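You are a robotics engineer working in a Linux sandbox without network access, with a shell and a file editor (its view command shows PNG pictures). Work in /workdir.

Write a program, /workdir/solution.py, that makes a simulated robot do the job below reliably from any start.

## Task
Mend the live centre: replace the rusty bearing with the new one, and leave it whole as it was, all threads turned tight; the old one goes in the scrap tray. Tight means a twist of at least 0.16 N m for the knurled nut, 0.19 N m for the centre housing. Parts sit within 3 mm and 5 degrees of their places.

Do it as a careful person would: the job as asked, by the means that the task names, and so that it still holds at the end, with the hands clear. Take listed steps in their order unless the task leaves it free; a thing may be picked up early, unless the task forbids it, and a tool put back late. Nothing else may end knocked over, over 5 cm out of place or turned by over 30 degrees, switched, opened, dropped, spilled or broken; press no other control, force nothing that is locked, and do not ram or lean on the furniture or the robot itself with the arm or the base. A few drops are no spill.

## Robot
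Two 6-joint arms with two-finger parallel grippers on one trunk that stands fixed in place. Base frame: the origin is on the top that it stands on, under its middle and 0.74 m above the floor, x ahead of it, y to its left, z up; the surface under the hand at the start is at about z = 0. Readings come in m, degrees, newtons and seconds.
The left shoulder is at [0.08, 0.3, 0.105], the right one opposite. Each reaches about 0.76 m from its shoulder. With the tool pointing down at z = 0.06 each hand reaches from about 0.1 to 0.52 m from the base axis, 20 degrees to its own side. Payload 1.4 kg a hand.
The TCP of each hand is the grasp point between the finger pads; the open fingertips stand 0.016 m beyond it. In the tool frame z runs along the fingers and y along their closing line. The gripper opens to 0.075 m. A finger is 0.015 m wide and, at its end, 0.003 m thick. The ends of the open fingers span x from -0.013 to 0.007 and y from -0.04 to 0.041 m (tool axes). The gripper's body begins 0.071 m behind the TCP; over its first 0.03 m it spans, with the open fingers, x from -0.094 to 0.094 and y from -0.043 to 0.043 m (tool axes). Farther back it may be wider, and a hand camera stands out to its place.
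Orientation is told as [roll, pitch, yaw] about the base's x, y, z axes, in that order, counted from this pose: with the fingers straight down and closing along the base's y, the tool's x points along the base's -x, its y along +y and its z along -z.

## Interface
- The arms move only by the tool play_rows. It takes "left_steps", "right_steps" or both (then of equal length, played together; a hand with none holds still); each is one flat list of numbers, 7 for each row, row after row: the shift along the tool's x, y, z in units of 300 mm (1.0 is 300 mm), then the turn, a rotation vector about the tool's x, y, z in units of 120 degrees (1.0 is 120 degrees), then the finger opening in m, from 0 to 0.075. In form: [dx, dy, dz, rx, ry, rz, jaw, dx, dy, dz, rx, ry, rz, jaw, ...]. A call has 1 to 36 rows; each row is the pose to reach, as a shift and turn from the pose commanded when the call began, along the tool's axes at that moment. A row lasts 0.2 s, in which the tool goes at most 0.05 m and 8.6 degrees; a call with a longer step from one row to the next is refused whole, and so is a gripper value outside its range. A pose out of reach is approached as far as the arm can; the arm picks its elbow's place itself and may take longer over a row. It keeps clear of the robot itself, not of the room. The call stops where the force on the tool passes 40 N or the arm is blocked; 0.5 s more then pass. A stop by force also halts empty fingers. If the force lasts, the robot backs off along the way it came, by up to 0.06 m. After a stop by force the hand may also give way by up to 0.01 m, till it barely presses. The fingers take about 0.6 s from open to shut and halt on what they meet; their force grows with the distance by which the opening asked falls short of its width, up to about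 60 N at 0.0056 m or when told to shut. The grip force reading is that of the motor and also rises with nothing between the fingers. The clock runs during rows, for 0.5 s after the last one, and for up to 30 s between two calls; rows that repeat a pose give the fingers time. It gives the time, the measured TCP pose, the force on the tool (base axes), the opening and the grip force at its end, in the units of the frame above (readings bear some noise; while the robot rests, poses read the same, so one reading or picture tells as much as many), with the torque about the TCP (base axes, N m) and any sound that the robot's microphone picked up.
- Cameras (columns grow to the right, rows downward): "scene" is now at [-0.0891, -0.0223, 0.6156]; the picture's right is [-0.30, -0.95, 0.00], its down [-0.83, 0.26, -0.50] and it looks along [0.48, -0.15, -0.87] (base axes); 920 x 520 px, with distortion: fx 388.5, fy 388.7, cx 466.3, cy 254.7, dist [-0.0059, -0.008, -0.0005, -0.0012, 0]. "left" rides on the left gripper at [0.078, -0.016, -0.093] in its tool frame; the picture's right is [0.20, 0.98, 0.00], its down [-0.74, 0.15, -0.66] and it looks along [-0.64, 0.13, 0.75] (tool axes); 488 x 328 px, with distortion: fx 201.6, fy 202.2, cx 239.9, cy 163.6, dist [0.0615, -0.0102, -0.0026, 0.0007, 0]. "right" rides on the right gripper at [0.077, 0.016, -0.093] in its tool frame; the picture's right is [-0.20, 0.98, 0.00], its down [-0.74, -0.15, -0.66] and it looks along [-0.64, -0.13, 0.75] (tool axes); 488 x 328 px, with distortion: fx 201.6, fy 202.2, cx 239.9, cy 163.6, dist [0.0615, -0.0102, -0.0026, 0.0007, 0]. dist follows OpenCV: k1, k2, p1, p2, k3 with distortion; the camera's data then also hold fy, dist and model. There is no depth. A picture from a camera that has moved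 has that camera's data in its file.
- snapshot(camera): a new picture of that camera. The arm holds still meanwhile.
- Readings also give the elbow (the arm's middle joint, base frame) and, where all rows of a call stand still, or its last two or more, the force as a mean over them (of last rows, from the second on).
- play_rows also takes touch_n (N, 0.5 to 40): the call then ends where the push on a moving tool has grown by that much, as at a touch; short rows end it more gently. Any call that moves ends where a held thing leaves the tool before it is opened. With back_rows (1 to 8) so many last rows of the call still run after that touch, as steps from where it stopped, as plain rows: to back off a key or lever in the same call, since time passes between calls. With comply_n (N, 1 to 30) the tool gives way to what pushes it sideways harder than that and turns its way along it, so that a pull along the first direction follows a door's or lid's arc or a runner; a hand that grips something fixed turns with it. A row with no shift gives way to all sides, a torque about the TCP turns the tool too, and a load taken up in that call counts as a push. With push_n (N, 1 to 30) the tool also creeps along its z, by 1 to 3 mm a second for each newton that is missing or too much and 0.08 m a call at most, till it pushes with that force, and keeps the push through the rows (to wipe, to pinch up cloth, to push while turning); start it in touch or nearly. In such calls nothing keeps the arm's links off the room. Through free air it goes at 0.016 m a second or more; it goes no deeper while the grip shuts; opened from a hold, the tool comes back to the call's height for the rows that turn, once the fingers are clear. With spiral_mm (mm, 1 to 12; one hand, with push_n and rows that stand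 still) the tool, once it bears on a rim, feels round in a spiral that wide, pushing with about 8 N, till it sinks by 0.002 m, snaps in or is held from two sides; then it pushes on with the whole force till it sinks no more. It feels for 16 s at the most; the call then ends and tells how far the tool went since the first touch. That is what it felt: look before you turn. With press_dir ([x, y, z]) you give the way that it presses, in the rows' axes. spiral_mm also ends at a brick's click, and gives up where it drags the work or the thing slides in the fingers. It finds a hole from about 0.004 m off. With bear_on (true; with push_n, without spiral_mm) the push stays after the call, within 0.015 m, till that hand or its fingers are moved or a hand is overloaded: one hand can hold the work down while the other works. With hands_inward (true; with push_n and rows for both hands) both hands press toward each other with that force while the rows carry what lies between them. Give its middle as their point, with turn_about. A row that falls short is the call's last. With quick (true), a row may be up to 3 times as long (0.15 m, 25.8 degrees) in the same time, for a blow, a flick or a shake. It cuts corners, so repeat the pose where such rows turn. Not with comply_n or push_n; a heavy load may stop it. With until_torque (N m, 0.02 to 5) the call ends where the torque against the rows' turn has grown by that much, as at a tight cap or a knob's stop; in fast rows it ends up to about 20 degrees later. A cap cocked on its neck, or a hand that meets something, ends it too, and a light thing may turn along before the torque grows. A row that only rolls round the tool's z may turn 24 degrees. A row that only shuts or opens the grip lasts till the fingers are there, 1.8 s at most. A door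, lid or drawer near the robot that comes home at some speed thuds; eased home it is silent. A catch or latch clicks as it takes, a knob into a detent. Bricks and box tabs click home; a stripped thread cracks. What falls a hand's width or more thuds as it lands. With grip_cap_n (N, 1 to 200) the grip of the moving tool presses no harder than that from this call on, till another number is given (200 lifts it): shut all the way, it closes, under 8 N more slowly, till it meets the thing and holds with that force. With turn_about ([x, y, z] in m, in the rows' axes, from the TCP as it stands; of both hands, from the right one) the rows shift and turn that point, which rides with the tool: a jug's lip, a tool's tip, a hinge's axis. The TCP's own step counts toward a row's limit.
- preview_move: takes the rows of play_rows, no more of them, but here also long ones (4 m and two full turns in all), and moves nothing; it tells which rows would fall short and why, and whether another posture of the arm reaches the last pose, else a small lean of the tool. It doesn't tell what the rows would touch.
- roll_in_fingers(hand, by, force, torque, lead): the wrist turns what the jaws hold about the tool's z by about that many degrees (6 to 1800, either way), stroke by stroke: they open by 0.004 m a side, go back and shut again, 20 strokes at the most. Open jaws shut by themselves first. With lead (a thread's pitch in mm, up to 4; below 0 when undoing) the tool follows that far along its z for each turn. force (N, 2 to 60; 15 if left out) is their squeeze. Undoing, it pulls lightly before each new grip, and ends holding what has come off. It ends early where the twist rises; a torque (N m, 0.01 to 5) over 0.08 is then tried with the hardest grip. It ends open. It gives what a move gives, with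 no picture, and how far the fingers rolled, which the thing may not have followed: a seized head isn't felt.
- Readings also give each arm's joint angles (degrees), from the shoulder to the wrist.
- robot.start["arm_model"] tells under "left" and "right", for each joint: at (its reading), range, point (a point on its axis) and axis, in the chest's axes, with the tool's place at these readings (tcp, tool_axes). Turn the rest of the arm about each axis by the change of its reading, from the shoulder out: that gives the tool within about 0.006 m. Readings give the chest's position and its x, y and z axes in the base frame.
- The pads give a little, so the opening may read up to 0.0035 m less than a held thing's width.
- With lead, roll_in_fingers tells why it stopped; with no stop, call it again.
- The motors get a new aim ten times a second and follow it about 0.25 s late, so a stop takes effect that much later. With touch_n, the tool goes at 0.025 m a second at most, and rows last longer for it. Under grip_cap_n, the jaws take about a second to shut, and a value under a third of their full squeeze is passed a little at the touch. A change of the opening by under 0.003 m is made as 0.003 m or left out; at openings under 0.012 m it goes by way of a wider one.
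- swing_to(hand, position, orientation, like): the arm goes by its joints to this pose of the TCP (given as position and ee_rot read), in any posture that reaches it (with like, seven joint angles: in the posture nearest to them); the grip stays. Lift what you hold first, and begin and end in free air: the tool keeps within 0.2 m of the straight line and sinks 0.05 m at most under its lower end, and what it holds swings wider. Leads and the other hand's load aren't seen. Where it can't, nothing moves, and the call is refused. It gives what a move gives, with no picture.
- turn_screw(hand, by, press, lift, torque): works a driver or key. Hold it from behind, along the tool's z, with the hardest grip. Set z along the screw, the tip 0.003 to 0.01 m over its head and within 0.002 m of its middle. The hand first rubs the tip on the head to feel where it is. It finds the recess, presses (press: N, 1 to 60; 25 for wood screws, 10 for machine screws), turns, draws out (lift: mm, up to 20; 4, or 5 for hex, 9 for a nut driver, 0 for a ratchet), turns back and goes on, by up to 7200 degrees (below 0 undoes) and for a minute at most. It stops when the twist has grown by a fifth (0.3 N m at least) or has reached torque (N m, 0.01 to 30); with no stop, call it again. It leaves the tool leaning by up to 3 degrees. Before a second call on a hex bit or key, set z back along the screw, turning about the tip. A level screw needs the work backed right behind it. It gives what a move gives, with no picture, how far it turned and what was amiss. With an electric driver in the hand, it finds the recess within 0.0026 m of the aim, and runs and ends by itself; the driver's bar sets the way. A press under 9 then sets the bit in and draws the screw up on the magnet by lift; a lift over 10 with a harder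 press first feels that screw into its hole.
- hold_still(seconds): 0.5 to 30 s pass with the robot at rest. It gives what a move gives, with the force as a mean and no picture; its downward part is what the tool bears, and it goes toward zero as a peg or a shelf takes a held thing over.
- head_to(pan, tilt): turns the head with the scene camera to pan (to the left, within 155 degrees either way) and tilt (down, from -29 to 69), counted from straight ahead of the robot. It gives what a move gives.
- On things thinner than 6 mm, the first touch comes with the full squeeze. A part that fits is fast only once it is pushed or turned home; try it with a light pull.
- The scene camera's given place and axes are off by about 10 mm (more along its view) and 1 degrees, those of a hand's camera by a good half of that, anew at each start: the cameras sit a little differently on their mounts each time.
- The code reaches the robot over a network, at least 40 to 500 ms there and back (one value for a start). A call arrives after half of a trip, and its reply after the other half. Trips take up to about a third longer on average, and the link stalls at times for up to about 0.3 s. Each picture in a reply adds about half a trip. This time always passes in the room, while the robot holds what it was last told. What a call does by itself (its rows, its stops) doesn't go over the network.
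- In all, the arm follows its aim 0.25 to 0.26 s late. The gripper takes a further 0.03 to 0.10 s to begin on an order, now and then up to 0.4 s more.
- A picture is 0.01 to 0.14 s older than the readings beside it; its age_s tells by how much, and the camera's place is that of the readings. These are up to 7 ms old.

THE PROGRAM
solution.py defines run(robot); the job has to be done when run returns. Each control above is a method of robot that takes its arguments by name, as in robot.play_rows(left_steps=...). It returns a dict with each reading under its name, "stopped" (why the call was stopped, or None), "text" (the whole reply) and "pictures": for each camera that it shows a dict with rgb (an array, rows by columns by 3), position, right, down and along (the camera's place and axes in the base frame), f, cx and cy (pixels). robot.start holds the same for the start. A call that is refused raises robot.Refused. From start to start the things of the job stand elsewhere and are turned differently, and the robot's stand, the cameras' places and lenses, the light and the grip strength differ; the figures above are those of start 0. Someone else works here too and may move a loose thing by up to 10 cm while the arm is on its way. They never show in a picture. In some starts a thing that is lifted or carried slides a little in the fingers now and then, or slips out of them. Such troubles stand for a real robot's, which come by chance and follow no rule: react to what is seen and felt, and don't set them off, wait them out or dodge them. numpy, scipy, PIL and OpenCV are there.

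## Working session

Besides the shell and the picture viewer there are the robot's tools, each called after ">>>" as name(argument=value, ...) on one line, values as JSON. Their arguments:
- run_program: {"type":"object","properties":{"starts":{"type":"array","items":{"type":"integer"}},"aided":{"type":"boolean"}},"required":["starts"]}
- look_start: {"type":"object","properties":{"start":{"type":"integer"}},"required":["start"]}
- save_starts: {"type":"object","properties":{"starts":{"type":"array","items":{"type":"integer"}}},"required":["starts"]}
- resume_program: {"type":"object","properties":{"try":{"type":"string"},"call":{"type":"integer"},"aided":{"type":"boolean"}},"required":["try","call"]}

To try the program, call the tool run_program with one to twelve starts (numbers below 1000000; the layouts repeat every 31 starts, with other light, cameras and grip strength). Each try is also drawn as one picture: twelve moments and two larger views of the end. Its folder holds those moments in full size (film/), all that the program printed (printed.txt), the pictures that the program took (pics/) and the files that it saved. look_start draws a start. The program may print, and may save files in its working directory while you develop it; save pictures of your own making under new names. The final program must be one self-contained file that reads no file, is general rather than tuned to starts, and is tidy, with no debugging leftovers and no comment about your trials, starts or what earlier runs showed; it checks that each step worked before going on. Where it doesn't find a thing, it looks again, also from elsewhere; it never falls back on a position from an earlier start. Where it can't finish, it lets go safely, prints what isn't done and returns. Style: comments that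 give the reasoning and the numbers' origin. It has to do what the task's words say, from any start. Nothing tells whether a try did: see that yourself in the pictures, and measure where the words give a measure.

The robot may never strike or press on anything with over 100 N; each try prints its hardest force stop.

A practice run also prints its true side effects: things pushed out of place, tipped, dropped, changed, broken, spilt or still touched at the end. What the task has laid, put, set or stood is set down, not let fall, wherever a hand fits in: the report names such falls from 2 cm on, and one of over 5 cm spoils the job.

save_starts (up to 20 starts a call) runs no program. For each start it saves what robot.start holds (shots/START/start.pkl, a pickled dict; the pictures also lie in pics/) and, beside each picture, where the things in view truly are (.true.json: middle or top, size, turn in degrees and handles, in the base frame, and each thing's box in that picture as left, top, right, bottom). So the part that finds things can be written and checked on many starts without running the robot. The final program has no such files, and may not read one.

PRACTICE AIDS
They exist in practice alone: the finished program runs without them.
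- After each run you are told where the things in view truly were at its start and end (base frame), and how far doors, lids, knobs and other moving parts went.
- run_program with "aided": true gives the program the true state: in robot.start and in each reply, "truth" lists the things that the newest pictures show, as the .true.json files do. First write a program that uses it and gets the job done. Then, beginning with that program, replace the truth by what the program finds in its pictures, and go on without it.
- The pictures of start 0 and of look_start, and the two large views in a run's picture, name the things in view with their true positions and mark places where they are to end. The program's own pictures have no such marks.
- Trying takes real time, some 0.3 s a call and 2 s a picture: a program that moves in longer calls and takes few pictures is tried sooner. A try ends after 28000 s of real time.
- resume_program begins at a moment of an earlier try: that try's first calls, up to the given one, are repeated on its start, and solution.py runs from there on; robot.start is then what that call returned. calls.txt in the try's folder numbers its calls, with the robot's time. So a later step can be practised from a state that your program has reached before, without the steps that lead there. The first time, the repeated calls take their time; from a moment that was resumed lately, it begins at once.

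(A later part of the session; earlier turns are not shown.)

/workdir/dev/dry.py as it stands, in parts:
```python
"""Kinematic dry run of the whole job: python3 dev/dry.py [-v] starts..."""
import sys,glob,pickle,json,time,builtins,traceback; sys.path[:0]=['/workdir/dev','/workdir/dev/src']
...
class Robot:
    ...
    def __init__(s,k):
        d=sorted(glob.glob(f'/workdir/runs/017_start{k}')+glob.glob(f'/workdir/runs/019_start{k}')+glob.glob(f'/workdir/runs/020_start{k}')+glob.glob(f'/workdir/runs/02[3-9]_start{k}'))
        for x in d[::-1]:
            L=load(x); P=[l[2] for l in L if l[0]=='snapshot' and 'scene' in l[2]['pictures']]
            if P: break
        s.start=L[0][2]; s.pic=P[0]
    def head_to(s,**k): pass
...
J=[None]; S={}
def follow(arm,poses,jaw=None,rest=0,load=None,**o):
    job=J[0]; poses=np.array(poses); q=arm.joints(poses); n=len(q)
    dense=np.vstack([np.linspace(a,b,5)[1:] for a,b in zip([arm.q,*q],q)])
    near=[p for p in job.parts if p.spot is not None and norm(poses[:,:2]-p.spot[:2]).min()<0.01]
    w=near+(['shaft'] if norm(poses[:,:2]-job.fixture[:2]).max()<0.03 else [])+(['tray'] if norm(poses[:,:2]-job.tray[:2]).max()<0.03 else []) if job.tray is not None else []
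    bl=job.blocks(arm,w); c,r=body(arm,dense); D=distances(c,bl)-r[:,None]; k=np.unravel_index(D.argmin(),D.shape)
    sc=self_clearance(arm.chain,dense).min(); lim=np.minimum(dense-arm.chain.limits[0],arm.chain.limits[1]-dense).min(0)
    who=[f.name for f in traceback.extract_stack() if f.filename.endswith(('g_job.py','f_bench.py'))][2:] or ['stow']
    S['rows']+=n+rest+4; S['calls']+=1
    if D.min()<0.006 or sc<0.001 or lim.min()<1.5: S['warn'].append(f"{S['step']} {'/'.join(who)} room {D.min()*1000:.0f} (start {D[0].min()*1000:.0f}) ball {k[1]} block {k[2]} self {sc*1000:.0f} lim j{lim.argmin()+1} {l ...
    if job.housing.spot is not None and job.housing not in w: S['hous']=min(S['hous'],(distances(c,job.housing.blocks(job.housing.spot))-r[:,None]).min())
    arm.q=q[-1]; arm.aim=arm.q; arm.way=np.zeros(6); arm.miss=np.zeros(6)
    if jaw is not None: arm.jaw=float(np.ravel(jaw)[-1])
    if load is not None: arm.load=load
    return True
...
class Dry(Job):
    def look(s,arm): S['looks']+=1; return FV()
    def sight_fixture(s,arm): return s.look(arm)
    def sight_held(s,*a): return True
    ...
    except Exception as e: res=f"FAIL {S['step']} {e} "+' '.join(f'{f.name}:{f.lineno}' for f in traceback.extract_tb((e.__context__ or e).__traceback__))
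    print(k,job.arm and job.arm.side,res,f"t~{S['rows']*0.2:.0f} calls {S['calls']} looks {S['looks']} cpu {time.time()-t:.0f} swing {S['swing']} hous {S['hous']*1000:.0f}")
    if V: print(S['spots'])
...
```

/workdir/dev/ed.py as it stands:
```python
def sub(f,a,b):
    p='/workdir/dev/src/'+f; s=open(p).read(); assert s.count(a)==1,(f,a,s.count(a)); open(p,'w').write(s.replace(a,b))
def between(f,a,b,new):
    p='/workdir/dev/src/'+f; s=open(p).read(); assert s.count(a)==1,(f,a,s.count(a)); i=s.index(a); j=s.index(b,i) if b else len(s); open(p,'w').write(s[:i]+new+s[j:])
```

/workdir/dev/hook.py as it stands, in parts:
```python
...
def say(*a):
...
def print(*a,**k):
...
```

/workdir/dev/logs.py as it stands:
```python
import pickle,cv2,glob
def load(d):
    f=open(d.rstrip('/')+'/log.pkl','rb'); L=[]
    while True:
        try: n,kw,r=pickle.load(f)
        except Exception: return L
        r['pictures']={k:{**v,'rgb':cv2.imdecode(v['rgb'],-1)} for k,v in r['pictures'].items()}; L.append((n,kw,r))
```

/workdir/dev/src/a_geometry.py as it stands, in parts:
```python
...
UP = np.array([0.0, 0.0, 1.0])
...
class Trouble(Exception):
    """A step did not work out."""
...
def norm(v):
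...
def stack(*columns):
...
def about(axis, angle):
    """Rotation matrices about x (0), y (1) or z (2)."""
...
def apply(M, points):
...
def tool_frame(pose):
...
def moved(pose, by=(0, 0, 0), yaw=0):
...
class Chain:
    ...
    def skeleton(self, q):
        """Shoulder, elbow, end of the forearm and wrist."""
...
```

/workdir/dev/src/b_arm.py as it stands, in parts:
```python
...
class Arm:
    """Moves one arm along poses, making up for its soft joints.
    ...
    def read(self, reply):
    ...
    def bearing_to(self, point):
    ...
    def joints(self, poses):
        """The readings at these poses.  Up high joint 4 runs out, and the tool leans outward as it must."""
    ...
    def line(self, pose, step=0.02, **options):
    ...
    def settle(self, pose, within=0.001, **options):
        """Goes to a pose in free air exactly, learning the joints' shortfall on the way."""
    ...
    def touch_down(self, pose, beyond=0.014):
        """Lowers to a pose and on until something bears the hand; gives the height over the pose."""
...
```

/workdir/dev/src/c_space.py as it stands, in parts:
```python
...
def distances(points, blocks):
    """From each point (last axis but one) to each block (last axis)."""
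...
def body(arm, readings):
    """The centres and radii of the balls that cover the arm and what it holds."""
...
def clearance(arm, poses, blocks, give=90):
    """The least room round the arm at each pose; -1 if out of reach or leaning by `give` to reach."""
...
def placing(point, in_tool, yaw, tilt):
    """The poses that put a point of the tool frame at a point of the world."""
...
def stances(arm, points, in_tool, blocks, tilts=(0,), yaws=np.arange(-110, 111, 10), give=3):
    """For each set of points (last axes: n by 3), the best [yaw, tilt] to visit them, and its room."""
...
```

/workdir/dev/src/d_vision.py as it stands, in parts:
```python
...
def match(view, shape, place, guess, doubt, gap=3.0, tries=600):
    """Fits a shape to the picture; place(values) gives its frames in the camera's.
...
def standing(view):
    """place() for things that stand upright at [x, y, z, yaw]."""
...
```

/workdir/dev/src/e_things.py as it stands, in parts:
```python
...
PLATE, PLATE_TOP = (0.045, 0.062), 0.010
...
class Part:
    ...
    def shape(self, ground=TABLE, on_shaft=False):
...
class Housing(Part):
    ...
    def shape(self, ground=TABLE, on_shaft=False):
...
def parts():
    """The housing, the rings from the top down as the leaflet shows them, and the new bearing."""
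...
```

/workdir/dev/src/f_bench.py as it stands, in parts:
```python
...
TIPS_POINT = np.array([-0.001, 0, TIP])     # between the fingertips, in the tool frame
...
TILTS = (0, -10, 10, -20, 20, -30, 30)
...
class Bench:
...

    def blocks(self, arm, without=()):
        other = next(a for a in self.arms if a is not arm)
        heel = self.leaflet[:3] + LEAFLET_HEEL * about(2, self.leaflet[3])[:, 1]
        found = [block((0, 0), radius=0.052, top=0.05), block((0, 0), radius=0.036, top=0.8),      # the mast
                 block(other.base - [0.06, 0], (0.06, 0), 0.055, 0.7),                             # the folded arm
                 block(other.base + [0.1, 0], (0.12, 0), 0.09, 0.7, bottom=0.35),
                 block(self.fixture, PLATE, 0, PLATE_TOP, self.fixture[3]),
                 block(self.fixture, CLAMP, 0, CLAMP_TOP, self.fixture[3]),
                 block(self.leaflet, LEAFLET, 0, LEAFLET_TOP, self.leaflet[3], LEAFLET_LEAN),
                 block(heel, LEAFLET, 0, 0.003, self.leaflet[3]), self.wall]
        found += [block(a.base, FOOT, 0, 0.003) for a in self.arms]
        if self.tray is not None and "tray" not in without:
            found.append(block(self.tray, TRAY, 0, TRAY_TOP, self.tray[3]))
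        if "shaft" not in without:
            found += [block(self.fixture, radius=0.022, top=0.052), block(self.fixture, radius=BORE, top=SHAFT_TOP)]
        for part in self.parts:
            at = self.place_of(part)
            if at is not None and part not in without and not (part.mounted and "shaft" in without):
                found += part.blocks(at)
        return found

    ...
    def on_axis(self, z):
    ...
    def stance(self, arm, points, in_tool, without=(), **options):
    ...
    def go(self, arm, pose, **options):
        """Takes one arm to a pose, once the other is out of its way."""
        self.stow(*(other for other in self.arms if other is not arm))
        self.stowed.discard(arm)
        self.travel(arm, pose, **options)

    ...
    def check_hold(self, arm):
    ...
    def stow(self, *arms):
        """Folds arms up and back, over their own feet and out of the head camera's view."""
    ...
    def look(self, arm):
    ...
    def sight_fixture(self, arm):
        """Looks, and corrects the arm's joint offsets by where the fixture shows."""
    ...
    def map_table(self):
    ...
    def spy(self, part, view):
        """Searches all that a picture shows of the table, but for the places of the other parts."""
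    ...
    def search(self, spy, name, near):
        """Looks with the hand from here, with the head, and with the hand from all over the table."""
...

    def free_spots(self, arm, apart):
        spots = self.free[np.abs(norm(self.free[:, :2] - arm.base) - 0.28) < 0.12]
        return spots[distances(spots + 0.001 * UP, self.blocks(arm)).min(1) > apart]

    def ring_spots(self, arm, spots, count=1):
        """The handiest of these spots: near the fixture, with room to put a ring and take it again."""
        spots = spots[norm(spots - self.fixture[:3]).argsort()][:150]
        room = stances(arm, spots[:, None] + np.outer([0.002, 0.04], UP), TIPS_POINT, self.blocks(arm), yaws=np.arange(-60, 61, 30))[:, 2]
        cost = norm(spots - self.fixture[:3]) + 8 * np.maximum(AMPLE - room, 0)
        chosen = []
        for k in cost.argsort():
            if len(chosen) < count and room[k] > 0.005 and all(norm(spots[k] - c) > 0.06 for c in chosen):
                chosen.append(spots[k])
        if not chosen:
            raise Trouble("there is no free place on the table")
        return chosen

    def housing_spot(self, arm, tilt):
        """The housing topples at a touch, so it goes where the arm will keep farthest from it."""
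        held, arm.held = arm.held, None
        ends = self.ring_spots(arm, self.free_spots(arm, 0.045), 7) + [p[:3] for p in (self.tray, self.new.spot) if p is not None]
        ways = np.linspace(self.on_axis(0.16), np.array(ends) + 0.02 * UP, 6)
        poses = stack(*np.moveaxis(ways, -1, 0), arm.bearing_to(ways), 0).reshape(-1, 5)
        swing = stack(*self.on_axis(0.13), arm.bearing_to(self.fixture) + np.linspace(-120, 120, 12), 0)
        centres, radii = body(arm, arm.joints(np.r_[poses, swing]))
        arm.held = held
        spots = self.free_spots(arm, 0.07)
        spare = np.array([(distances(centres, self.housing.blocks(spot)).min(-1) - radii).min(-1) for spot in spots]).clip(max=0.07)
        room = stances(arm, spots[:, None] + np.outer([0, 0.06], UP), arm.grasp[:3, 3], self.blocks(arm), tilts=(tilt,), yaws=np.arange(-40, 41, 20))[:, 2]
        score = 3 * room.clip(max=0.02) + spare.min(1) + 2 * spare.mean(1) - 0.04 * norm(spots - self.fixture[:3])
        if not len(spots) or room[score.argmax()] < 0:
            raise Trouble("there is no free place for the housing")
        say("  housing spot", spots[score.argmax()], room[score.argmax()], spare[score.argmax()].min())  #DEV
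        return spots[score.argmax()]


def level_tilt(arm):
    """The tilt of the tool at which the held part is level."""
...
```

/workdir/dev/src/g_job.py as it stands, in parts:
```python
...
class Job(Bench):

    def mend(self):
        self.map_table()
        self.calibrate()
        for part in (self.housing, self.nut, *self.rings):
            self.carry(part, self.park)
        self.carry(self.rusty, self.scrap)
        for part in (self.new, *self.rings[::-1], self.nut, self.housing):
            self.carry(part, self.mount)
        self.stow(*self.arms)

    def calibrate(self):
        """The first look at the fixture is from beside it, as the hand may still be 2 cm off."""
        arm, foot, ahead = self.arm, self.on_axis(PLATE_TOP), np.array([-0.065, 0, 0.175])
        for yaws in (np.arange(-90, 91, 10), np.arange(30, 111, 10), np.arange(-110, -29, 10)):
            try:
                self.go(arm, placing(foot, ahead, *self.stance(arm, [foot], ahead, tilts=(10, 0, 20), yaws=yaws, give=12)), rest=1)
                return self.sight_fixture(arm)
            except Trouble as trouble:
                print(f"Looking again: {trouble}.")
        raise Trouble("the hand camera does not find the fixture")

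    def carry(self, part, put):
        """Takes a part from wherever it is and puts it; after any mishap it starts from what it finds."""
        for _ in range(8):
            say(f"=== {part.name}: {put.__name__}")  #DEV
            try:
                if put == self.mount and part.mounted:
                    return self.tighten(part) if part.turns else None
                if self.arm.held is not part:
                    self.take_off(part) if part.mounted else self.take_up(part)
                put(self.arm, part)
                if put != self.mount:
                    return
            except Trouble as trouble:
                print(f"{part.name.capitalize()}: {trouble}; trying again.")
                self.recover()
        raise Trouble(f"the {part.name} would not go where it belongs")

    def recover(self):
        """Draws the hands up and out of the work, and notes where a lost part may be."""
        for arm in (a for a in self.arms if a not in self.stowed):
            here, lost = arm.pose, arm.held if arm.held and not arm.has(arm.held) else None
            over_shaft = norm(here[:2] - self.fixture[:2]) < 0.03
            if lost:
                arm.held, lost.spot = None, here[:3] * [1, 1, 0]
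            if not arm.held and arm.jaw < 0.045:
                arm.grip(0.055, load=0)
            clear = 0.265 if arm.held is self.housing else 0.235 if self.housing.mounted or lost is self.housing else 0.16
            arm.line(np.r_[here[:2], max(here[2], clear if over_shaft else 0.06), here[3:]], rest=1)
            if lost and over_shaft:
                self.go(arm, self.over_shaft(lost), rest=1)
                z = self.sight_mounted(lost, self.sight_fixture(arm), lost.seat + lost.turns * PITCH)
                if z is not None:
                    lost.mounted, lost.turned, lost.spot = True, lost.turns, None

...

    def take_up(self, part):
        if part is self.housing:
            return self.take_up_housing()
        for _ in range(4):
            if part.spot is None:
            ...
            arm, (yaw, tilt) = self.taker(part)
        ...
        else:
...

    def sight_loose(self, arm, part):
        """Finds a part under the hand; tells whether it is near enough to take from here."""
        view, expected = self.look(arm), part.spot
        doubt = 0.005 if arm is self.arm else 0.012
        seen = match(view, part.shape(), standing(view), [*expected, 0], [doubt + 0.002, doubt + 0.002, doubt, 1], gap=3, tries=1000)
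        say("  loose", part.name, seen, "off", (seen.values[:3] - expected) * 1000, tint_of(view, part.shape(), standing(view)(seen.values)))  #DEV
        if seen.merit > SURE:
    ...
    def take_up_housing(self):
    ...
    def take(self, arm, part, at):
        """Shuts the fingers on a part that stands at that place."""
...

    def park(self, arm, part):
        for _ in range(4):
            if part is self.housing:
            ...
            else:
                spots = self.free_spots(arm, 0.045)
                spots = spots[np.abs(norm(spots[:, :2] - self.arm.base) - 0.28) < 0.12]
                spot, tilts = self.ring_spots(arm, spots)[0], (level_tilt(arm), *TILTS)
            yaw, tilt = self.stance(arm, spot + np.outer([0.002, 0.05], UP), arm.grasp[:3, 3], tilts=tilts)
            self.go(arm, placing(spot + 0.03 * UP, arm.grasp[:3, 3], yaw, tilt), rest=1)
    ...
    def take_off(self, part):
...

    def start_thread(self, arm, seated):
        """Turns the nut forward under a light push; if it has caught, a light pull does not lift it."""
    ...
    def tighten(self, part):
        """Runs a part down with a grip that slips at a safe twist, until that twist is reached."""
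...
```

View /tmp/a.png

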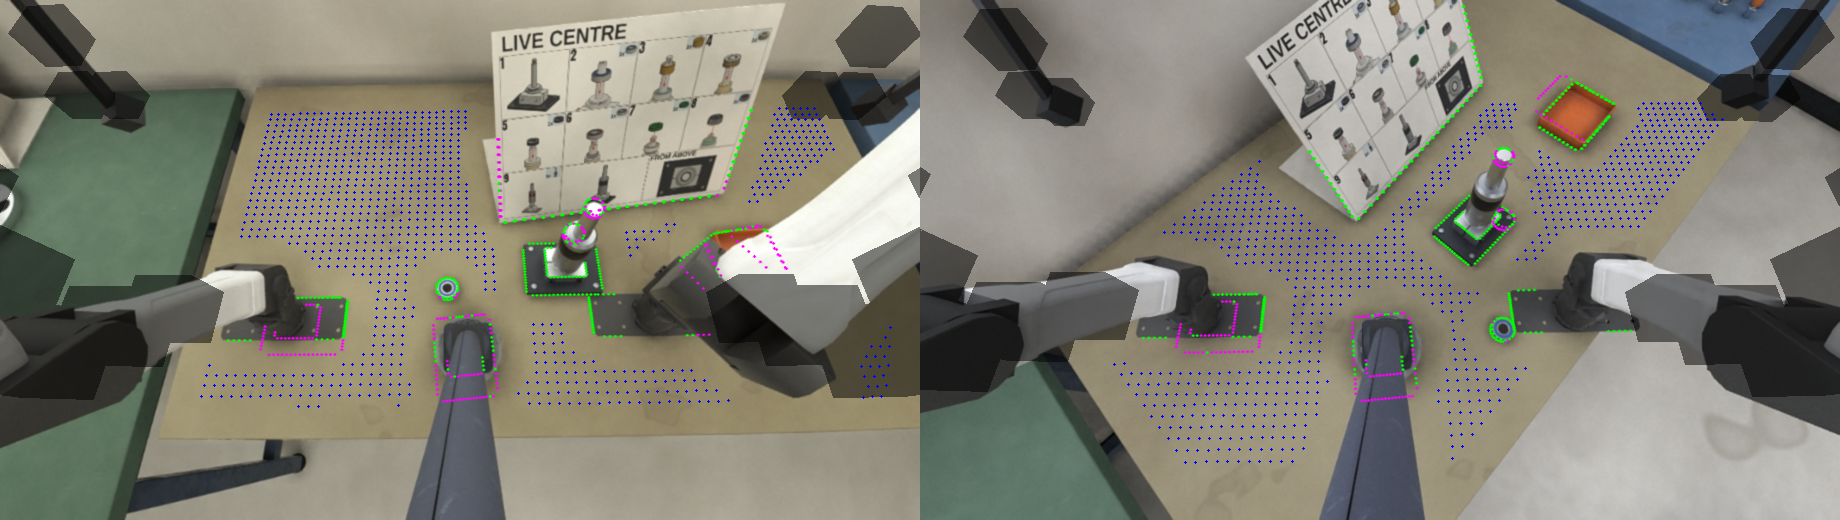

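```bash
cd /workdir; python3 - <<'E'
import sys; sys.path.insert(0,'dev')
from ed import *
between('g_job.py','    def mend(self)','    def recover','''    def mend(self):
        self.map_table()
        self.calibrate(self.arm)
        for part in (self.housing, self.nut, *self.rings):
            self.carry(part, self.park)
        self.carry(self.rusty, self.scrap)
        for part in (self.new, *self.rings[::-1], self.nut, self.housing):
            self.carry(part, self.mount)
        self.stow(*self.arms)

    def calibrate(self, arm):
        """The first look at the fixture is from beside it, as the hand may still be 2 cm off."""
        foot, ahead = self.on_axis(PLATE_TOP), np.array([-0.065, 0, 0.175])
        for yaws in (np.arange(-90, 91, 10), np.arange(30, 111, 10), np.arange(-110, -29, 10)):
            try:
                self.go(arm, placing(foot, ahead, *self.stance(arm, [foot], ahead, tilts=(10, 0, 20, 30), yaws=yaws, give=15)), rest=1)
                return self.sight_fixture(arm)
            except Trouble as trouble:
                print(f"Looking again: {trouble}.")
        raise Trouble("the hand camera does not find the fixture")

    def carry(self, part, put):
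        """Takes a part from wherever it is and puts it; after any mishap it starts from what it finds."""
        for _ in range(12):
            say(f"=== {part.name}: {put.__name__}")  #DEV
            arm = self.scrapper() if put == self.scrap else self.arm
            try:
                if put == self.mount and part.mounted:
                    return self.tighten(part) if part.turns else None
                if arm.held is part:
                    put(arm, part)
                    if put != self.mount:
                        return
                elif self.other(arm).held is part:
                    self.park(self.other(arm), part, arm)
                elif part.mounted:
                    self.take_off(part)
                elif part is self.housing:
                    self.take_up_housing()
                else:
                    self.take_up(part, arm)
            except Trouble as trouble:
                print(f"{part.name.capitalize()}: {trouble}; trying again.")
                self.recover()
        raise Trouble(f"the {part.name} would not go where it belongs")

    def reaches(self, arm, point, without):
        """Whether a nearly upright hand can work at this point of the table."""
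        points = point + np.outer([0.002, 0.04], UP)
        return stances(arm, points, TIPS_POINT, self.blocks(arm, without), tilts=TILTS[:5])[2]

    def scrapper(self):
        if self.tray is None:
            return self.arm
        return max((self.arm, self.helper), key=lambda arm: min(self.reaches(arm, self.tray[:3] + 0.07 * UP, ["tray"]), 0.02))

''')
between('g_job.py','    def take_up(self, part)','    def sight_loose','''    def take_up(self, part, wanted):
        """Takes a ring with the wanted arm, or with the other if that gets at it much better."""
        for _ in range(4):
            if part.spot is None:
                self.search(lambda view: self.spy(part, view), part.name, self.fixture)
            arm = max((wanted, self.other(wanted)), key=lambda arm: min(self.reaches(arm, part.spot, [part]), 0.004))
            if arm.doubt.max() > 4:         # it has not been used yet
                self.calibrate(arm)
            yaw, tilt = self.stance(arm, part.spot + np.outer([0.002, 0.03], UP), TIPS_POINT, [part], tilts=TILTS)
            self.go(arm, placing(part.spot + 0.03 * UP, TIPS_POINT, yaw, tilt), jaw=part.width + 0.018, rest=1)
            if self.sight_loose(arm, part):
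                break
        else:
            raise Trouble("it is not where it seemed to be")
        # The fingertips go down onto the table, so that they take the ring by its whole height.
        low = placing(part.spot, TIPS_POINT, yaw, tilt)
        arm.settle(moved(low, 0.008 * UP), within=0.002)
        if arm.touch_down(low) > 0.007:
            raise Trouble("a finger came down on something")
        self.take(arm, part, np.r_[part.spot[:2], apply(arm.tool, TIPS_POINT[None])[0, 2] - 0.0005])
        arm.line(moved(arm.pose, 0.03 * UP))
        self.check_hold(arm)

''')
sub('g_job.py','''        doubt = 0.005 if arm is self.arm else 0.012
        seen = match(view, part.shape(), standing(view), [*expected, 0], [doubt + 0.002, doubt + 0.002, doubt, 1], gap=3, tries=1000)
''','''        seen = match(view, part.shape(), standing(view), [*expected, 0], [0.007, 0.007, 0.005, 1], gap=3, tries=1000)
''')
sub('g_job.py','''    def park(self, arm, part):
''','''    def park(self, arm, part, taker=None):
        """Puts a part on the table, where the taker (if it is the other arm) can get at it too."""
''')
sub('g_job.py','''                spots = self.free_spots(arm, 0.045)
                spots = spots[np.abs(norm(spots[:, :2] - self.arm.base) - 0.28) < 0.12]
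                spot, tilts = self.ring_spots(arm, spots)[0], (level_tilt(arm), *TILTS)
''','''                spot, tilts = self.ring_spots({arm, taker or arm})[0], (level_tilt(arm), *TILTS)
''')
between('f_bench.py','    def free_spots(','        cost = norm(spots','''    def free_spots(self, arms, apart):
        spots = self.free
        for arm in arms:
            spots = spots[np.abs(norm(spots[:, :2] - arm.base) - 0.28) < 0.13]
            spots = spots[distances(spots + 0.001 * UP, self.blocks(arm)).min(1) > apart]
        return spots

    def ring_spots(self, arms, count=1):
        """The handiest free spots: near the fixture, with room to put a ring and take it again."""
        spots = self.free_spots(arms, 0.045)
        spots = spots[norm(spots - self.fixture[:3]).argsort()][:150]
        room = np.min([stances(arm, spots[:, None] + np.outer([0.002, 0.04], UP), TIPS_POINT, self.blocks(arm),
                               yaws=np.arange(-60, 61, 30))[:, 2] for arm in arms], 0)
''')
sub('f_bench.py','self.ring_spots(arm, self.free_spots(arm, 0.045), 7)','self.ring_spots([arm], 7)')
sub('f_bench.py','spots = self.free_spots(arm, 0.07)','spots = self.free_spots([arm], 0.07)')
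sub('f_bench.py','''    def blocks(self, arm, without=()):
        other = next(a for a in self.arms if a is not arm)
''','''    def other(self, arm):
        return self.arms[arm is self.arms[0]]

    def blocks(self, arm, without=()):
        other = self.other(arm)
''')
sub('f_bench.py','self.stow(*(other for other in self.arms if other is not arm))','self.stow(self.other(arm))')
s=open('dev/dry.py').read()
s=s.replace("def sight_fixture(s,arm): return s.look(arm)","def sight_fixture(s,arm): arm.doubt=np.eye(6)*.1; return s.look(arm)")
s=s.replace("w=near+(['shaft'] if norm(poses[:,:2]-job.fixture[:2]).max()<0.03 else [])+(['tray'] if norm(poses[:,:2]-job.tray[:2]).max()<0.03 else []) if job.tray is not None else []","w=near+(['shaft'] if norm(poses[:,:2]-job.fixture[:2]).max()<0.04 else [])+(['tray'] if job.tray is not None and norm(poses[:,:2]-job.tray[:2]).max()<0.03 else [])")
s=s.replace("s.start=L[0][2]; s.pic=P[0]","s.start=L[0][2]; s.pic=P[0]; s.k=k")
s=s.replace("    def start_thread","    def map_table(s):\n        Job.map_table(s)\n        if s.robot.k==0: s.tray=np.array([0.15,-0.49,0,92])\n    def start_thread")
s=s.replace("hous {S['hous']*1000:.0f}","hous {S['hous']*1000:.0f} {[x for x in S['spots'] if x[0] in('cen','new','rus')]}")
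open('dev/dry.py','w').write(s)
E
(python3 dev/dry.py $(seq 0 15) > /tmp/d1.txt 2>&1 & python3 dev/dry.py $(seq 16 30) > /tmp/d2.txt 2>&1; wait); cat /tmp/d1.txt /tmp/d2.txt | cut -c1-230
```

```text
0 right ok t~553 calls 235 looks 43 cpu 11 swing {'cen': (-60, 60, 8), 'knu': (-105, 105, 0)} hous 29 [('cen', 'r', 330, -570), ('rus', 'r', 150, -490)]
1 left ok t~526 calls 231 looks 43 cpu 11 swing {'cen': (-65, 65, 8), 'knu': (-120, 120, 0)} hous 33 [('cen', 'l', 180, 495), ('rus', 'l', 203, -142)]
2 right ok t~516 calls 221 looks 43 cpu 12 swing {'cen': (-110, 110, 0), 'knu': (-125, 125, 0)} hous 25 [('cen', 'r', 300, -630), ('rus', 'r', 203, -440)]
3 left ok t~524 calls 232 looks 46 cpu 12 swing {'cen': (-125, 125, 0), 'knu': (-125, 125, 0)} hous 23 [('cen', 'l', 255, 345), ('rus', 'l', 120, -15), ('rus', 'r', 201, -240)]
    New bearing: the hand has no room there; trying again.
4 right FAIL new bearing:mount recover carry:56 take_up:99 stance:62 t~257 calls 109 looks 18 cpu 8 swing {'cen': (-85, 85, 0), 'knu': (-125, 125, 0)} hous 85 [('cen', 'r', 210, -435), ('rus', 'r', 451, -382)]
5 right ok t~538 calls 236 looks 43 cpu 11 swing {'cen': (-60, 60, 8), 'knu': (-100, 100, 0)} hous 20 [('cen', 'r', 405, -510), ('rus', 'r', 200, -540)]
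6 right ok t~520 calls 226 looks 43 cpu 12 swing {'cen': (-80, 80, 0), 'knu': (-125, 125, 0)} hous 50 [('cen', 'r', -150, -90), ('rus', 'r', 452, -383)]
       centre housing:park park/go/travel room 4 (start 8) ball 4 block 1 self 82 lim j4 2.5
7 right ok t~540 calls 238 looks 46 cpu 12 swing {'cen': (-80, 80, 0), 'knu': (-125, 125, 0)} hous 29 [('cen', 'r', -60, -180), ('rus', 'r', 452, -383), ('new', 'l', 165, -30)]
    New bearing: the hand has no room there; trying again.
8 left FAIL new bearing:mount recover carry:56 take_up:99 stance:62 t~274 calls 118 looks 21 cpu 9 swing {'cen': (-125, 125, 0), 'knu': (-125, 125, 0)} hous 24 [('cen', 'l', 210, 405), ('rus', 'l', 120, -105), ('rus', 'r', 202, -2
9 right ok t~523 calls 222 looks 43 cpu 12 swing {'cen': (-120, 120, 0), 'knu': (-120, 120, 0)} hous 26 [('cen', 'r', 420, -315), ('rus', 'r', 199, -391)]
10 right ok t~559 calls 235 looks 43 cpu 12 swing {'cen': (-60, 60, 8), 'knu': (-105, 105, 0)} hous 20 [('cen', 'r', -75, -405), ('rus', 'r', 148, -490)]
       centre housing:park park/go/travel room 3 (start 6) ball 19 block 14 self 46 lim j4 5.2
       new bearing:mount take_up room 6 (start 13) ball 7 block 13 self 49 lim j4 31.4
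       new bearing:mount take_up room 6 (start 6) ball 7 block 13 self 49 lim j4 36.5
       new bearing:mount take_up/take room 6 (start 6) ball 7 block 13 self 49 lim j4 37.9
11 right ok t~549 calls 235 looks 43 cpu 12 swing {'cen': (-60, 60, 8), 'knu': (-105, 105, 0)} hous 61 [('cen', 'r', -60, -420), ('rus', 'r', 153, -491)]
       centre housing:park park/go/travel room 3 (start 6) ball 19 block 14 self 46 lim j4 5.1
12 right ok t~517 calls 227 looks 43 cpu 12 swing {'cen': (-75, 75, 8), 'knu': (-125, 125, 0)} hous 50 [('cen', 'r', 420, -405), ('rus', 'r', 200, -491)]
13 right ok t~535 calls 236 looks 43 cpu 11 swing {'cen': (-60, 60, 8), 'knu': (-100, 100, 0)} hous 23 [('cen', 'r', 90, 90), ('rus', 'r', 199, -540)]
       new bearing:mount take_up room 5 (start 5) ball 21 block 4 self 66 lim j4 30.8
14 left ok t~533 calls 232 looks 46 cpu 13 swing {'cen': (-125, 125, 0), 'knu': (-125, 125, 0)} hous 24 [('cen', 'l', 210, 405), ('rus', 'l', 120, -105), ('rus', 'r', 202, -241)]
15 right ok t~531 calls 227 looks 43 cpu 12 swing {'cen': (-75, 75, 0), 'knu': (-125, 125, 0)} hous 20 [('cen', 'r', -75, -405), ('rus', 'r', 136, -457)]
       new bearing:mount take_up room 5 (start 12) ball 15 block 13 self 116 lim j4 29.3
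       new bearing:mount take_up room 5 (start 5) ball 15 block 13 self 116 lim j4 33.9
       new bearing:mount take_up/take room 5 (start 5) ball 15 block 13 self 116 lim j4 35.2
       new bearing:mount take_up room -1 (start -1) ball 21 block 4 self 116 lim j4 28.7
16 right ok t~522 calls 222 looks 43 cpu 11 swing {'cen': (-120, 120, 0), 'knu': (-120, 120, 0)} hous 23 [('cen', 'r', 420, -360), ('rus', 'r', 204, -390)]
        survey/stow/travel room 4 (start 4) ball 12 block 6 self 71 lim j4 7.1
17 right ok t~545 calls 235 looks 43 cpu 11 swing {'cen': (-60, 60, 8), 'knu': (-105, 105, 0)} hous 41 [('cen', 'r', 330, -420), ('rus', 'r', 138, -505)]
18 right ok t~528 calls 222 looks 43 cpu 11 swing {'cen': (-120, 120, 0), 'knu': (-120, 120, 0)} hous 28 [('cen', 'r', 465, -315), ('rus', 'r', 206, -391)]
        survey/stow/travel room -11 (start -11) ball 3 block 6 self 108 lim j4 11.1
19 right ok t~521 calls 226 looks 43 cpu 11 swing {'cen': (-80, 80, 0), 'knu': (-125, 125, 0)} hous 20 [('cen', 'r', 315, -540), ('rus', 'r', 451, -382)]
        survey/stow/travel room -5 (start -5) ball 7 block 6 self 73 lim j4 3.3
20 left ok t~529 calls 232 looks 43 cpu 10 swing {'cen': (-65, 65, 8), 'knu': (-115, 115, 0)} hous 21 [('cen', 'l', 180, 480), ('rus', 'l', 203, -141)]
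21 left ok t~534 calls 232 looks 46 cpu 12 swing {'cen': (-125, 125, 0), 'knu': (-125, 125, 0)} hous 19 [('cen', 'l', 285, 405), ('rus', 'l', 120, -105), ('rus', 'r', 201, -240)]
22 left ok t~533 calls 232 looks 43 cpu 11 swing {'cen': (-65, 65, 8), 'knu': (-115, 115, 0)} hous 21 [('cen', 'l', 180, 480), ('rus', 'l', 203, -140)]
23 right ok t~548 calls 235 looks 43 cpu 12 swing {'cen': (-60, 60, 8), 'knu': (-105, 105, 0)} hous 68 [('cen', 'r', -75, -405), ('rus', 'r', 151, -489)]
24 right ok t~535 calls 233 looks 46 cpu 13 swing {'cen': (-110, 110, 0), 'knu': (-125, 125, 0)} hous 29 [('cen', 'r', 435, -345), ('rus', 'r', 200, -441), ('new', 'l', 90, -60)]
25 right ok t~510 calls 221 looks 43 cpu 12 swing {'cen': (-110, 110, 0), 'knu': (-125, 125, 0)} hous 74 [('cen', 'r', 465, -330), ('rus', 'r', 201, -441)]
       centre housing:mount take_up_housing/go/travel room 3 (start 19) ball 26 block 8 self 70 lim j4 2.4
26 left ok t~548 calls 241 looks 48 cpu 13 swing {'cen': (-125, 125, 0), 'knu': (-125, 125, 0)} hous 23 [('cen', 'l', 210, 420), ('rus', 'l', 90, 90), ('rus', 'r', 201, -240), ('new', 'r', 90, 90)]
27 right ok t~506 calls 221 looks 43 cpu 11 swing {'cen': (-110, 110, 0), 'knu': (-125, 125, 0)} hous 80 [('cen', 'r', -15, -135), ('rus', 'r', 200, -440)]
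28 left ok t~538 calls 232 looks 46 cpu 12 swing {'cen': (-125, 125, 0), 'knu': (-125, 125, 0)} hous 23 [('cen', 'l', 195, 435), ('rus', 'l', 120, -105), ('rus', 'r', 201, -241)]
       new bearing:mount take_up/go/travel room 6 (start 176) ball 26 block 1 self 13 lim j4 7.3
       new bearing:mount take_up room 6 (start 6) ball 26 block 1 self 9 lim j4 26.9
       new bearing:mount take_up room 6 (start 6) ball 26 block 1 self 9 lim j3 28.7
       new bearing:mount take_up/take room 6 (start 6) ball 26 block 1 self 9 lim j3 28.7
29 right ok t~511 calls 221 looks 43 cpu 12 swing {'cen': (-110, 110, 0), 'knu': (-125, 125, 0)} hous 19 [('cen', 'r', 450, -360), ('rus', 'r', 200, -441)]
30 right ok t~516 calls 221 looks 43 cpu 13 swing {'cen': (-110, 110, 0), 'knu': (-125, 125, 0)} hous 29 [('cen', 'r', 210, -405), ('rus', 'r', 381, -311)]
```

```bash
cd /workdir; cat > /tmp/t10.py <<'E'
import sys; sys.argv=['x']; sys.path[:0]=['/workdir/dev']
from dry import *
np.set_printoptions(precision=0)
for k in (4,8,7,26,28,6):
    S.update(rows=0,calls=0,looks=0,warn=[],step='',swing={},hous=9,spots=[]); job=J[0]=Dry(Robot(k)); job.map_table()
    for p in job.parts[:-1]: p.mounted=False
    part=job.new; print(k,(part.spot*1000),job.fixture[:2]*1000)
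    for arm in (job.arm,job.helper):
        bl=job.blocks(arm,[part]); yaws=np.arange(-110,111,10); print(arm.side,'r',round(norm(part.spot[:2]-arm.base),3))
        for tilt in (-45,-30,-20,-10,0,10,20,30,45):
            P=placing((part.spot+np.outer([0.002,0.03],UP))[None],TIPS_POINT,(arm.bearing_to(part.spot)+yaws)[:,None],np.full((len(yaws),1),tilt))
            c=clearance(arm,P,bl,3).min(-1)
            if c.max()>-0.012: print('  %3d'%tilt,' '.join('%3d'%(x*1000) if x>-0.09 else '  .' for x in c))
E
python3 /tmp/t10.py
```

```text
4 [  30. -180.   -0.] [ 213. -155.]
right r 0.124
  -30 -39 -24  -7  -3  -3  -2   0   4 -10 -37 -40 -40 -33  -6   7   7   3   0  -3  -3  -7 -24 -39
  -20 -37 -27 -14  -2  -2  -2  -3  -7 -14 -36 -40 -40 -32 -10  -8  -7  -3   0  -2  -2 -14 -27 -37
  -10 -32 -28 -20 -10  -2  -8 -26 -27 -27 -32 -35 -27 -35 -32 -27 -27 -26  -8  -2 -10 -20 -28 -32
    0 -27 -26 -24 -19 -11  -3 -34 -36 -36 -63 -77 -63 -77 -63 -36 -36 -34  -3 -11 -19 -24 -26 -27
left r 0.481
  -30 -28 -34   .   .   .   .   .   .   .   .   .   .   .   .   .   .   .   .   .   .   .  -3  -3
  -20 -40 -40 -40   .   .   .   .   .   .   .   .   .   .   .   .   .   .   .   .   .  -2  -2  -2
  -10 -40 -40 -40   .   .   .   .   .   .   .   .   .   .   .   .   .   .   .   .   . -23 -13  -4
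   30   .   . -35 -26 -18 -10  -7 -10 -13 -16 -20 -27 -32 -36 -40 -40 -40 -40 -40 -40 -40   .   .
   45   .   .   . -16 -17  -3  -3  -1   1  -7 -17 -27 -38 -40 -40 -40 -40 -40 -40 -40   .   .   .
8 [137. 230.  -0.] [191.  90.]
left r 0.104
  -30 -40 -40 -40 -22  -9  -5 -11  -9 -16 -12 -11  -4  -3  -7  -6  -2   1  -3  -9 -22 -40 -40 -40
  -20 -47 -40 -40 -35 -19  -9  -9 -23 -29 -35 -34 -25 -34 -35 -29 -17  -9  -9 -19 -35 -40 -40 -47
right r 0.536
  -30  -2   .   .   .   .   .   .   .   .   .   .   .   .   .   .   .   .   .   .   .   .   . -40
   30   .   .   .   . -40 -40 -40 -32 -21 -10 -13 -15 -14 -11  -8  -8   0   6   0   .   .   .   .
   45   .   .   .   . -40 -40 -29 -13  -7  -5  -2   1 -10 -18 -18 -18 -12  -2   6   .   .   .   .
7 [ 145. -199.    0.] [ 213. -156.]
right r 0.132
  -30 -24  -9  -4 -12 -20 -20 -21 -21 -21 -21 -21 -21 -21 -21 -20 -16  -6  -5  -5  -5  -3  -9 -24
  -20 -21 -12  -1  -8 -12 -17 -20 -21 -21 -31 -26 -21 -21 -20 -14 -13  -8  -2  -2  -1   0 -12 -21
  -10 -16 -12  -5  -1  -9 -14 -15 -27 -27 -27 -27 -27 -27 -27 -27 -27 -15   0   0  -1  -5 -12 -16
    0 -13  -9  -8  -3  -6  -7 -22 -36 -36 -50 -62 -51 -62 -50 -36 -36 -22   1   0  -3  -8  -9 -13
   10 -18  -4  -8  -9  -6  -8 -16 -36 -36 -70   . -82   . -70 -36 -36 -16  -1  -6  -9  -8  -4 -18
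   20   .  -4  -5 -12 -15 -14 -10 -36 -40 -63   . -83   . -63 -40 -36 -10 -14 -15 -12  -5  -4   .
   30   .   .   0 -12 -21 -26 -26 -36 -40 -45 -72 -85 -72 -45 -40 -36 -26 -26 -21 -12  -1   .   .
left r 0.506
   10   .   .   .   .   .   .   .   .  -8 -11 -10   .   1   0   0   .   .   .   .   .   .   .   .
   20   .   .   .   . -20 -17  -3  10   6   2   0   2   1   0   0   0  -5  -8 -12   .   .   .   .
   30   .   .   .   0  -8  -6   4   5   0  -2  -2   0   0   0  -1  -3 -14 -25 -34 -40   .   .   .
   45   .   .   . -18 -24 -22 -13 -12 -16 -16 -11  -3   0  -1  -1  -6 -16 -19 -38 -40   .   .   .
26 [132. 174.   0.] [190.  90.]
left r 0.145
  -30   1  -2 -22 -32 -25  -5  -5  -9 -21 -21 -21 -30 -28 -21 -21 -21 -14  -5  -5  -8  -7  -3   0
  -20   3  -1  -5  -8  -5  -2  -2  -8 -19 -21 -25 -26 -27 -23 -21 -17  -9  -2  -3  -7  -7  -4   0
  -10   2  -2  -6  -8  -5  -1   0 -10 -22 -26 -27 -24 -27 -26 -22 -11  -1   0  -2  -6  -8  -5  -1
    0   1  -3  -7  -7  -4   0  -1 -30 -36 -36 -37 -36 -37 -36 -36 -30  -1   2   0  -5  -8  -6  -2
   10   0  -4  -8  -6  -3   0   0 -36 -36 -57 -80 -66 -80 -57 -36 -36   0   5   0  -4  -8  -6  -3
   20   .  -5  -8  -5  -2   1   6 -35 -36 -62   . -81   . -62 -36 -35   7   6   1  -3  -7  -7   .
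   30   .   .  -8  -4  -1   0   0 -30 -40 -52 -77 -67 -77 -52 -40 -30   0   0   2  -1  -6   .   .
   45   .   .   .   .   . -10 -18 -22 -40 -52 -77   . -77 -52 -40 -22 -18 -10   .   .   .   .   .
right r 0.48
  -20 -21 -14  -8   .   .   .   .   .   .   .   .   .   .   .   .   .   .   .   .   . -40 -32 -28
  -10 -14 -11   0   .   .   .   .   .   .   .   .   .   .   .   .   .   .   .   .   . -40 -30 -17
    0  -6   0   3   2  -1   .   .   .   .   .   .   .   .   .   .   .   .   . -37 -34 -29 -22 -15
   10 -12   3   7   4   0  -4  -8  -6  -3   0   5   2   2   0 -16 -14 -18  -9  -2  -2  -1   0   0
   20   .   . -12  -9  -5  -3  -7  -7  -4   0   4   8  13  11  -1  -7  -5   2  15  12   7   .   .
   30   .   . -35 -27 -17  -7  -6  -8  -4  -1   2   6   9   9  -4 -20 -15   1  12   9   6   .   .
   45   .   .   . -30 -28 -28 -17 -16  -7  -2   0   1  -3  -3  -5 -12 -14  -3   4   1   .   .   .
28 [ 74. 163.  -0.] [191.  90.]
left r 0.137
  -30 -13   1   3   4   6 -12 -38 -40 -40 -35 -10   6   0  -4 -15 -21 -20 -18 -16 -21  -4  -1 -13
  -20 -10   0   3   4   0 -21 -40 -40 -40 -29  -7  11   6   1  -6  -9  -7 -20 -21 -11  -1   0 -10
  -10  -5  -1   3   4  -3 -16 -25 -28 -27 -27 -27 -27 -27 -27 -27 -23  -6   3   0   2   3  -1  -5
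    0  -3   1   3   4   6   5 -13 -36 -36 -41 -51 -41 -51 -41 -36 -36 -13   5   4   3   3   1  -3
   10  -8   3   3   2   4   7  -9 -36 -36 -66   . -77   . -66 -36 -36  -9   5   4   2   3   4  -8
   20   .   3   3   0  -3  -3   0 -36 -40 -64   . -83   . -64 -40 -36   0  -3  -3   0   3   4   .
   30   .   .   3  -1  -9 -14 -15 -35 -40 -47 -68 -75 -68 -47 -40 -35 -15 -14  -9  -1   3   .   .
right r 0.463
  -20   0  -6  -9   .   .   .   .   .   .   .   .   .   .   .   .   .   .   .   .   . -40 -40 -40
  -10   5   4   3   3   .   .   .   .   .   .   .   .   .   .   .   .   .   .   . -40 -40 -40 -40
    0   5   4   3  -1  -8 -15 -23 -31   .   .   .   .   .   .   . -40 -40 -40 -37 -30 -27 -25 -28
   20   . -25 -21 -17 -16 -17 -17 -16 -14 -12  -9  -6  -4  -2   0   2 -10  -4  -9  -6  -9 -13   .
   30   .   . -36 -33 -40 -38 -32 -24 -21 -17 -12  -5   1   9  12  -5 -18 -10 -16  -3   3   .   .
   45   .   . -40 -40 -40 -40 -40 -40 -38 -29 -19 -13   6   0  -3 -18 -18 -18 -18 -18  -3   .   .
6 [  19. -160.   -0.] [ 212. -156.]
right r 0.146
  -30   1   6   7   3   7   7   1 -10 -27 -40 -40 -40 -24 -11   0   7   7   7   7   7   6   5   2
  -20   6   6   8  10  13  16   3 -14 -36 -40 -40 -40 -27  -7   1  15  18  14  10   7   6   7   5
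  -10   7   6   8  10  12  10  -5 -21 -35 -40 -40 -40 -27 -26 -21  -8   9  13   9   7   6   8   8
    0   7   6   7   9  12   3  -4 -28 -36 -36 -36 -36 -36 -36 -36 -28   0  12   9   7   7   8  10
   10   7   7   7   9  11  14   1 -35 -36 -55 -78 -64 -78 -55 -36 -35   1  11   8   7   7   9   7
   20   .   7   7   8  10  13   8 -34 -36 -61   . -80   . -61 -36 -34   8  10   7   6   7   9   .
   30   .   .   6   7   7   2   2 -29 -40 -52 -77 -67 -77 -52 -40 -29   2   2   7   6   8   .   .
   45   .   .   .   .   .  -8 -16 -22 -40 -50 -76 -89 -76 -50 -40 -22 -16  -8   .   .   .   .   .
left r 0.461
  -30 -22 -19 -26   .   .   .   .   .   .   .   .   .   .   .   .   .   .   .   .   .   3   6   7
  -20 -40 -31 -40   .   .   .   .   .   .   .   .   .   .   .   .   .   .   .   .   .   3   6   7
  -10 -40 -40 -40 -40   .   .   .   .   .   .   .   .   .   .   .   .   .   .   . -26 -14  -2   6
    0 -40 -40 -40 -40 -40 -40 -40 -40   .   .   .   .   .   .   . -40 -40 -40 -35 -28 -21 -13 -11
   30   .   . -20 -11  -7 -10 -11 -12 -18 -27 -34 -40 -40 -40 -40 -40 -40 -40 -40 -40 -40   .   .
   45   .   . -10  -5  -3  -2   6   6  -1 -11 -27 -40 -40 -40 -40 -40 -40 -39 -40 -33 -40   .   .
```

```bash
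cd /workdir; cat > /tmp/t7.py <<'E'
import sys,glob,pickle,collections; sys.path[:0]=['/workdir/dev','/workdir/dev/src']
from logs import load
from g_job import *
from scipy.optimize import least_squares
np.set_printoptions(precision=1,suppress=True,linewidth=200)
class R: pass
r=R(); r.start=load('runs/022_start24')[0][2]; arm=Arm(r,'right'); ch=arm.chain
D=pickle.load(open('runs/022_start24/pre.pkl','rb'))
Q=[];I=[]
for P,b,m in D:
    if m and m[0][0]=='3' and 'body' in m[0][1]:
        rr=0.06+float(m[0][2]); X=P.copy(); X[:2]=arm.base+rr*about(2,b)[:2,0]; Q.append(ch.joints(tool_frame(X))); I.append((rr*1000,X[2]*1000,X[3]-b,X[4]))
Q=np.array(Q); I=np.array(I)
c,rad=body(arm,Q); bones=ch.skeleton(Q)
use=[k for k in range(len(rad)) if k!=7 and not 19<=k<=24]
c=c[:,use]; rad=rad[use]
def parts_(x):
    R1,z1,R2,R3,off=x
    sh,up=bones[:,:1],bones[:,1:2]-bones[:,:1]
    al=np.clip(((c-sh)*up).sum(-1,keepdims=True)/ch.links[0]**2,0,1)
    rr=norm(c[...,:2]-ch.base[:2])
    return np.stack([np.hypot(np.maximum(rr-R1,0),np.maximum(c[...,2]-z1,0))+np.minimum(rr-R1,0)*(c[...,2]<z1),norm(c-sh)-R2,norm(c-sh-al*up)-R3],-1)-rad[:,None]
f=lambda x:parts_(x).min((1,2))*1000
for x0 in ([0.07,0.07,0.05,0.04,0],[0.075,0.11,0.03,0.03,0],[0.07,0.09,0.06,0.03,0]):
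    s=least_squares(f,x0,loss='soft_l1',x_scale=0.01); print(s.x*1000,s.cost,np.percentile(s.fun,[0,5,25,50,75,95,100]))
P=parts_(s.x); W=np.array([np.unravel_index(p.argmin(),p.shape) for p in P]); o=np.argsort(s.fun)
for k in list(o[:14])+list(o[-10:]): print(round(s.fun[k],1),I[k],'ball',use[W[k,0]],'vs',W[k,1],c[k,W[k,0],2].round(3))
print(collections.Counter((use[a],int(b)) for a,b in W))
E
python3 /tmp/t7.py
```

```text
[71.4 69.6 52.6 30.   0. ] 709.1861025655409 [-22.6 -10.4  -3.9   0.    3.4   7.1  22.3]
[ 73.3 108.1  30.   34.8   0. ] 766.0032153435636 [-23.7 -13.2  -5.    0.1   3.4   9.8  20.3]
[71.4 69.6 52.6 30.   0. ] 709.1882051882922 [-22.6 -10.4  -3.9   0.    3.4   7.1  22.3]
-22.6 [ 87.   17.  -35.1   0. ] ball 16 vs 1 0.129
-22.3 [121.   17.  -29.5  20. ] ball 16 vs 1 0.109
-21.7 [ 70.   45.  -31.7 -30. ] ball 0 vs 0 0.036
-21.7 [179.   17.  -10.7  35. ] ball 15 vs 0 0.052
-15.9 [116.   45.  -29.8  20. ] ball 16 vs 1 0.137
-14.7 [135.   17.  -15.5   0. ] ball 15 vs 1 0.12
-14.7 [135.   17.  -15.5   0. ] ball 15 vs 1 0.12
-11.8 [188.   17.   26.2  35. ] ball 15 vs 0 0.052
-11.3 [ 88.   17.  -48.7 -10. ] ball 3 vs 0 0.067
-10.4 [ 80.   17.  -30.9 -20. ] ball 0 vs 0 0.008
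-10.2 [107.   17.  -30.4   0. ] ball 16 vs 1 0.129
-9.9 [ 97.   70.  -25.2  20. ] ball 3 vs 1 0.122
-9.5 [ 90.   70.  -27.3  10. ] ball 3 vs 1 0.123
-8.9 [172.   17.   33.6  35. ] ball 15 vs 0 0.052
7.1 [144.   70.    5.1   0. ] ball 15 vs 1 0.173
7.3 [137.   45.  103.2   0. ] ball 11 vs 1 0.097
7.6 [123.   45.  -83.3 -30. ] ball 3 vs 1 0.086
7.7 [ 139.    17.  -109.1    0. ] ball 4 vs 0 0.073
8.2 [142.  45.  67.  35.] ball 11 vs 1 0.092
9.0 [143.   45.  -65.1  35. ] ball 3 vs 1 0.092
10.2 [ 143.    17.  -110.4  -10. ] ball 3 vs 0 0.067
11.6 [ 143.    45.  -110.4  -10. ] ball 2 vs 0 0.076
17.2 [156.   17.  114.8 -30. ] ball 12 vs 0 0.029
22.3 [163.  17.  50.  35.] ball 15 vs 0 0.052
Counter({(3, 1): 38, (11, 1): 23, (15, 1): 23, (3, 0): 21, (11, 0): 12, (15, 2): 9, (0, 1): 7, (0, 0): 6, (16, 1): 6, (1, 1): 6, (15, 0): 5, (8, 1): 5, (9, 1): 4, (8, 0): 4, (2, 1): 3, (4, 0): 2, (12, 0): 2, (10, 1): 2, (2, 0): 1, (9, 0): 1, (4, 1): 1})
```

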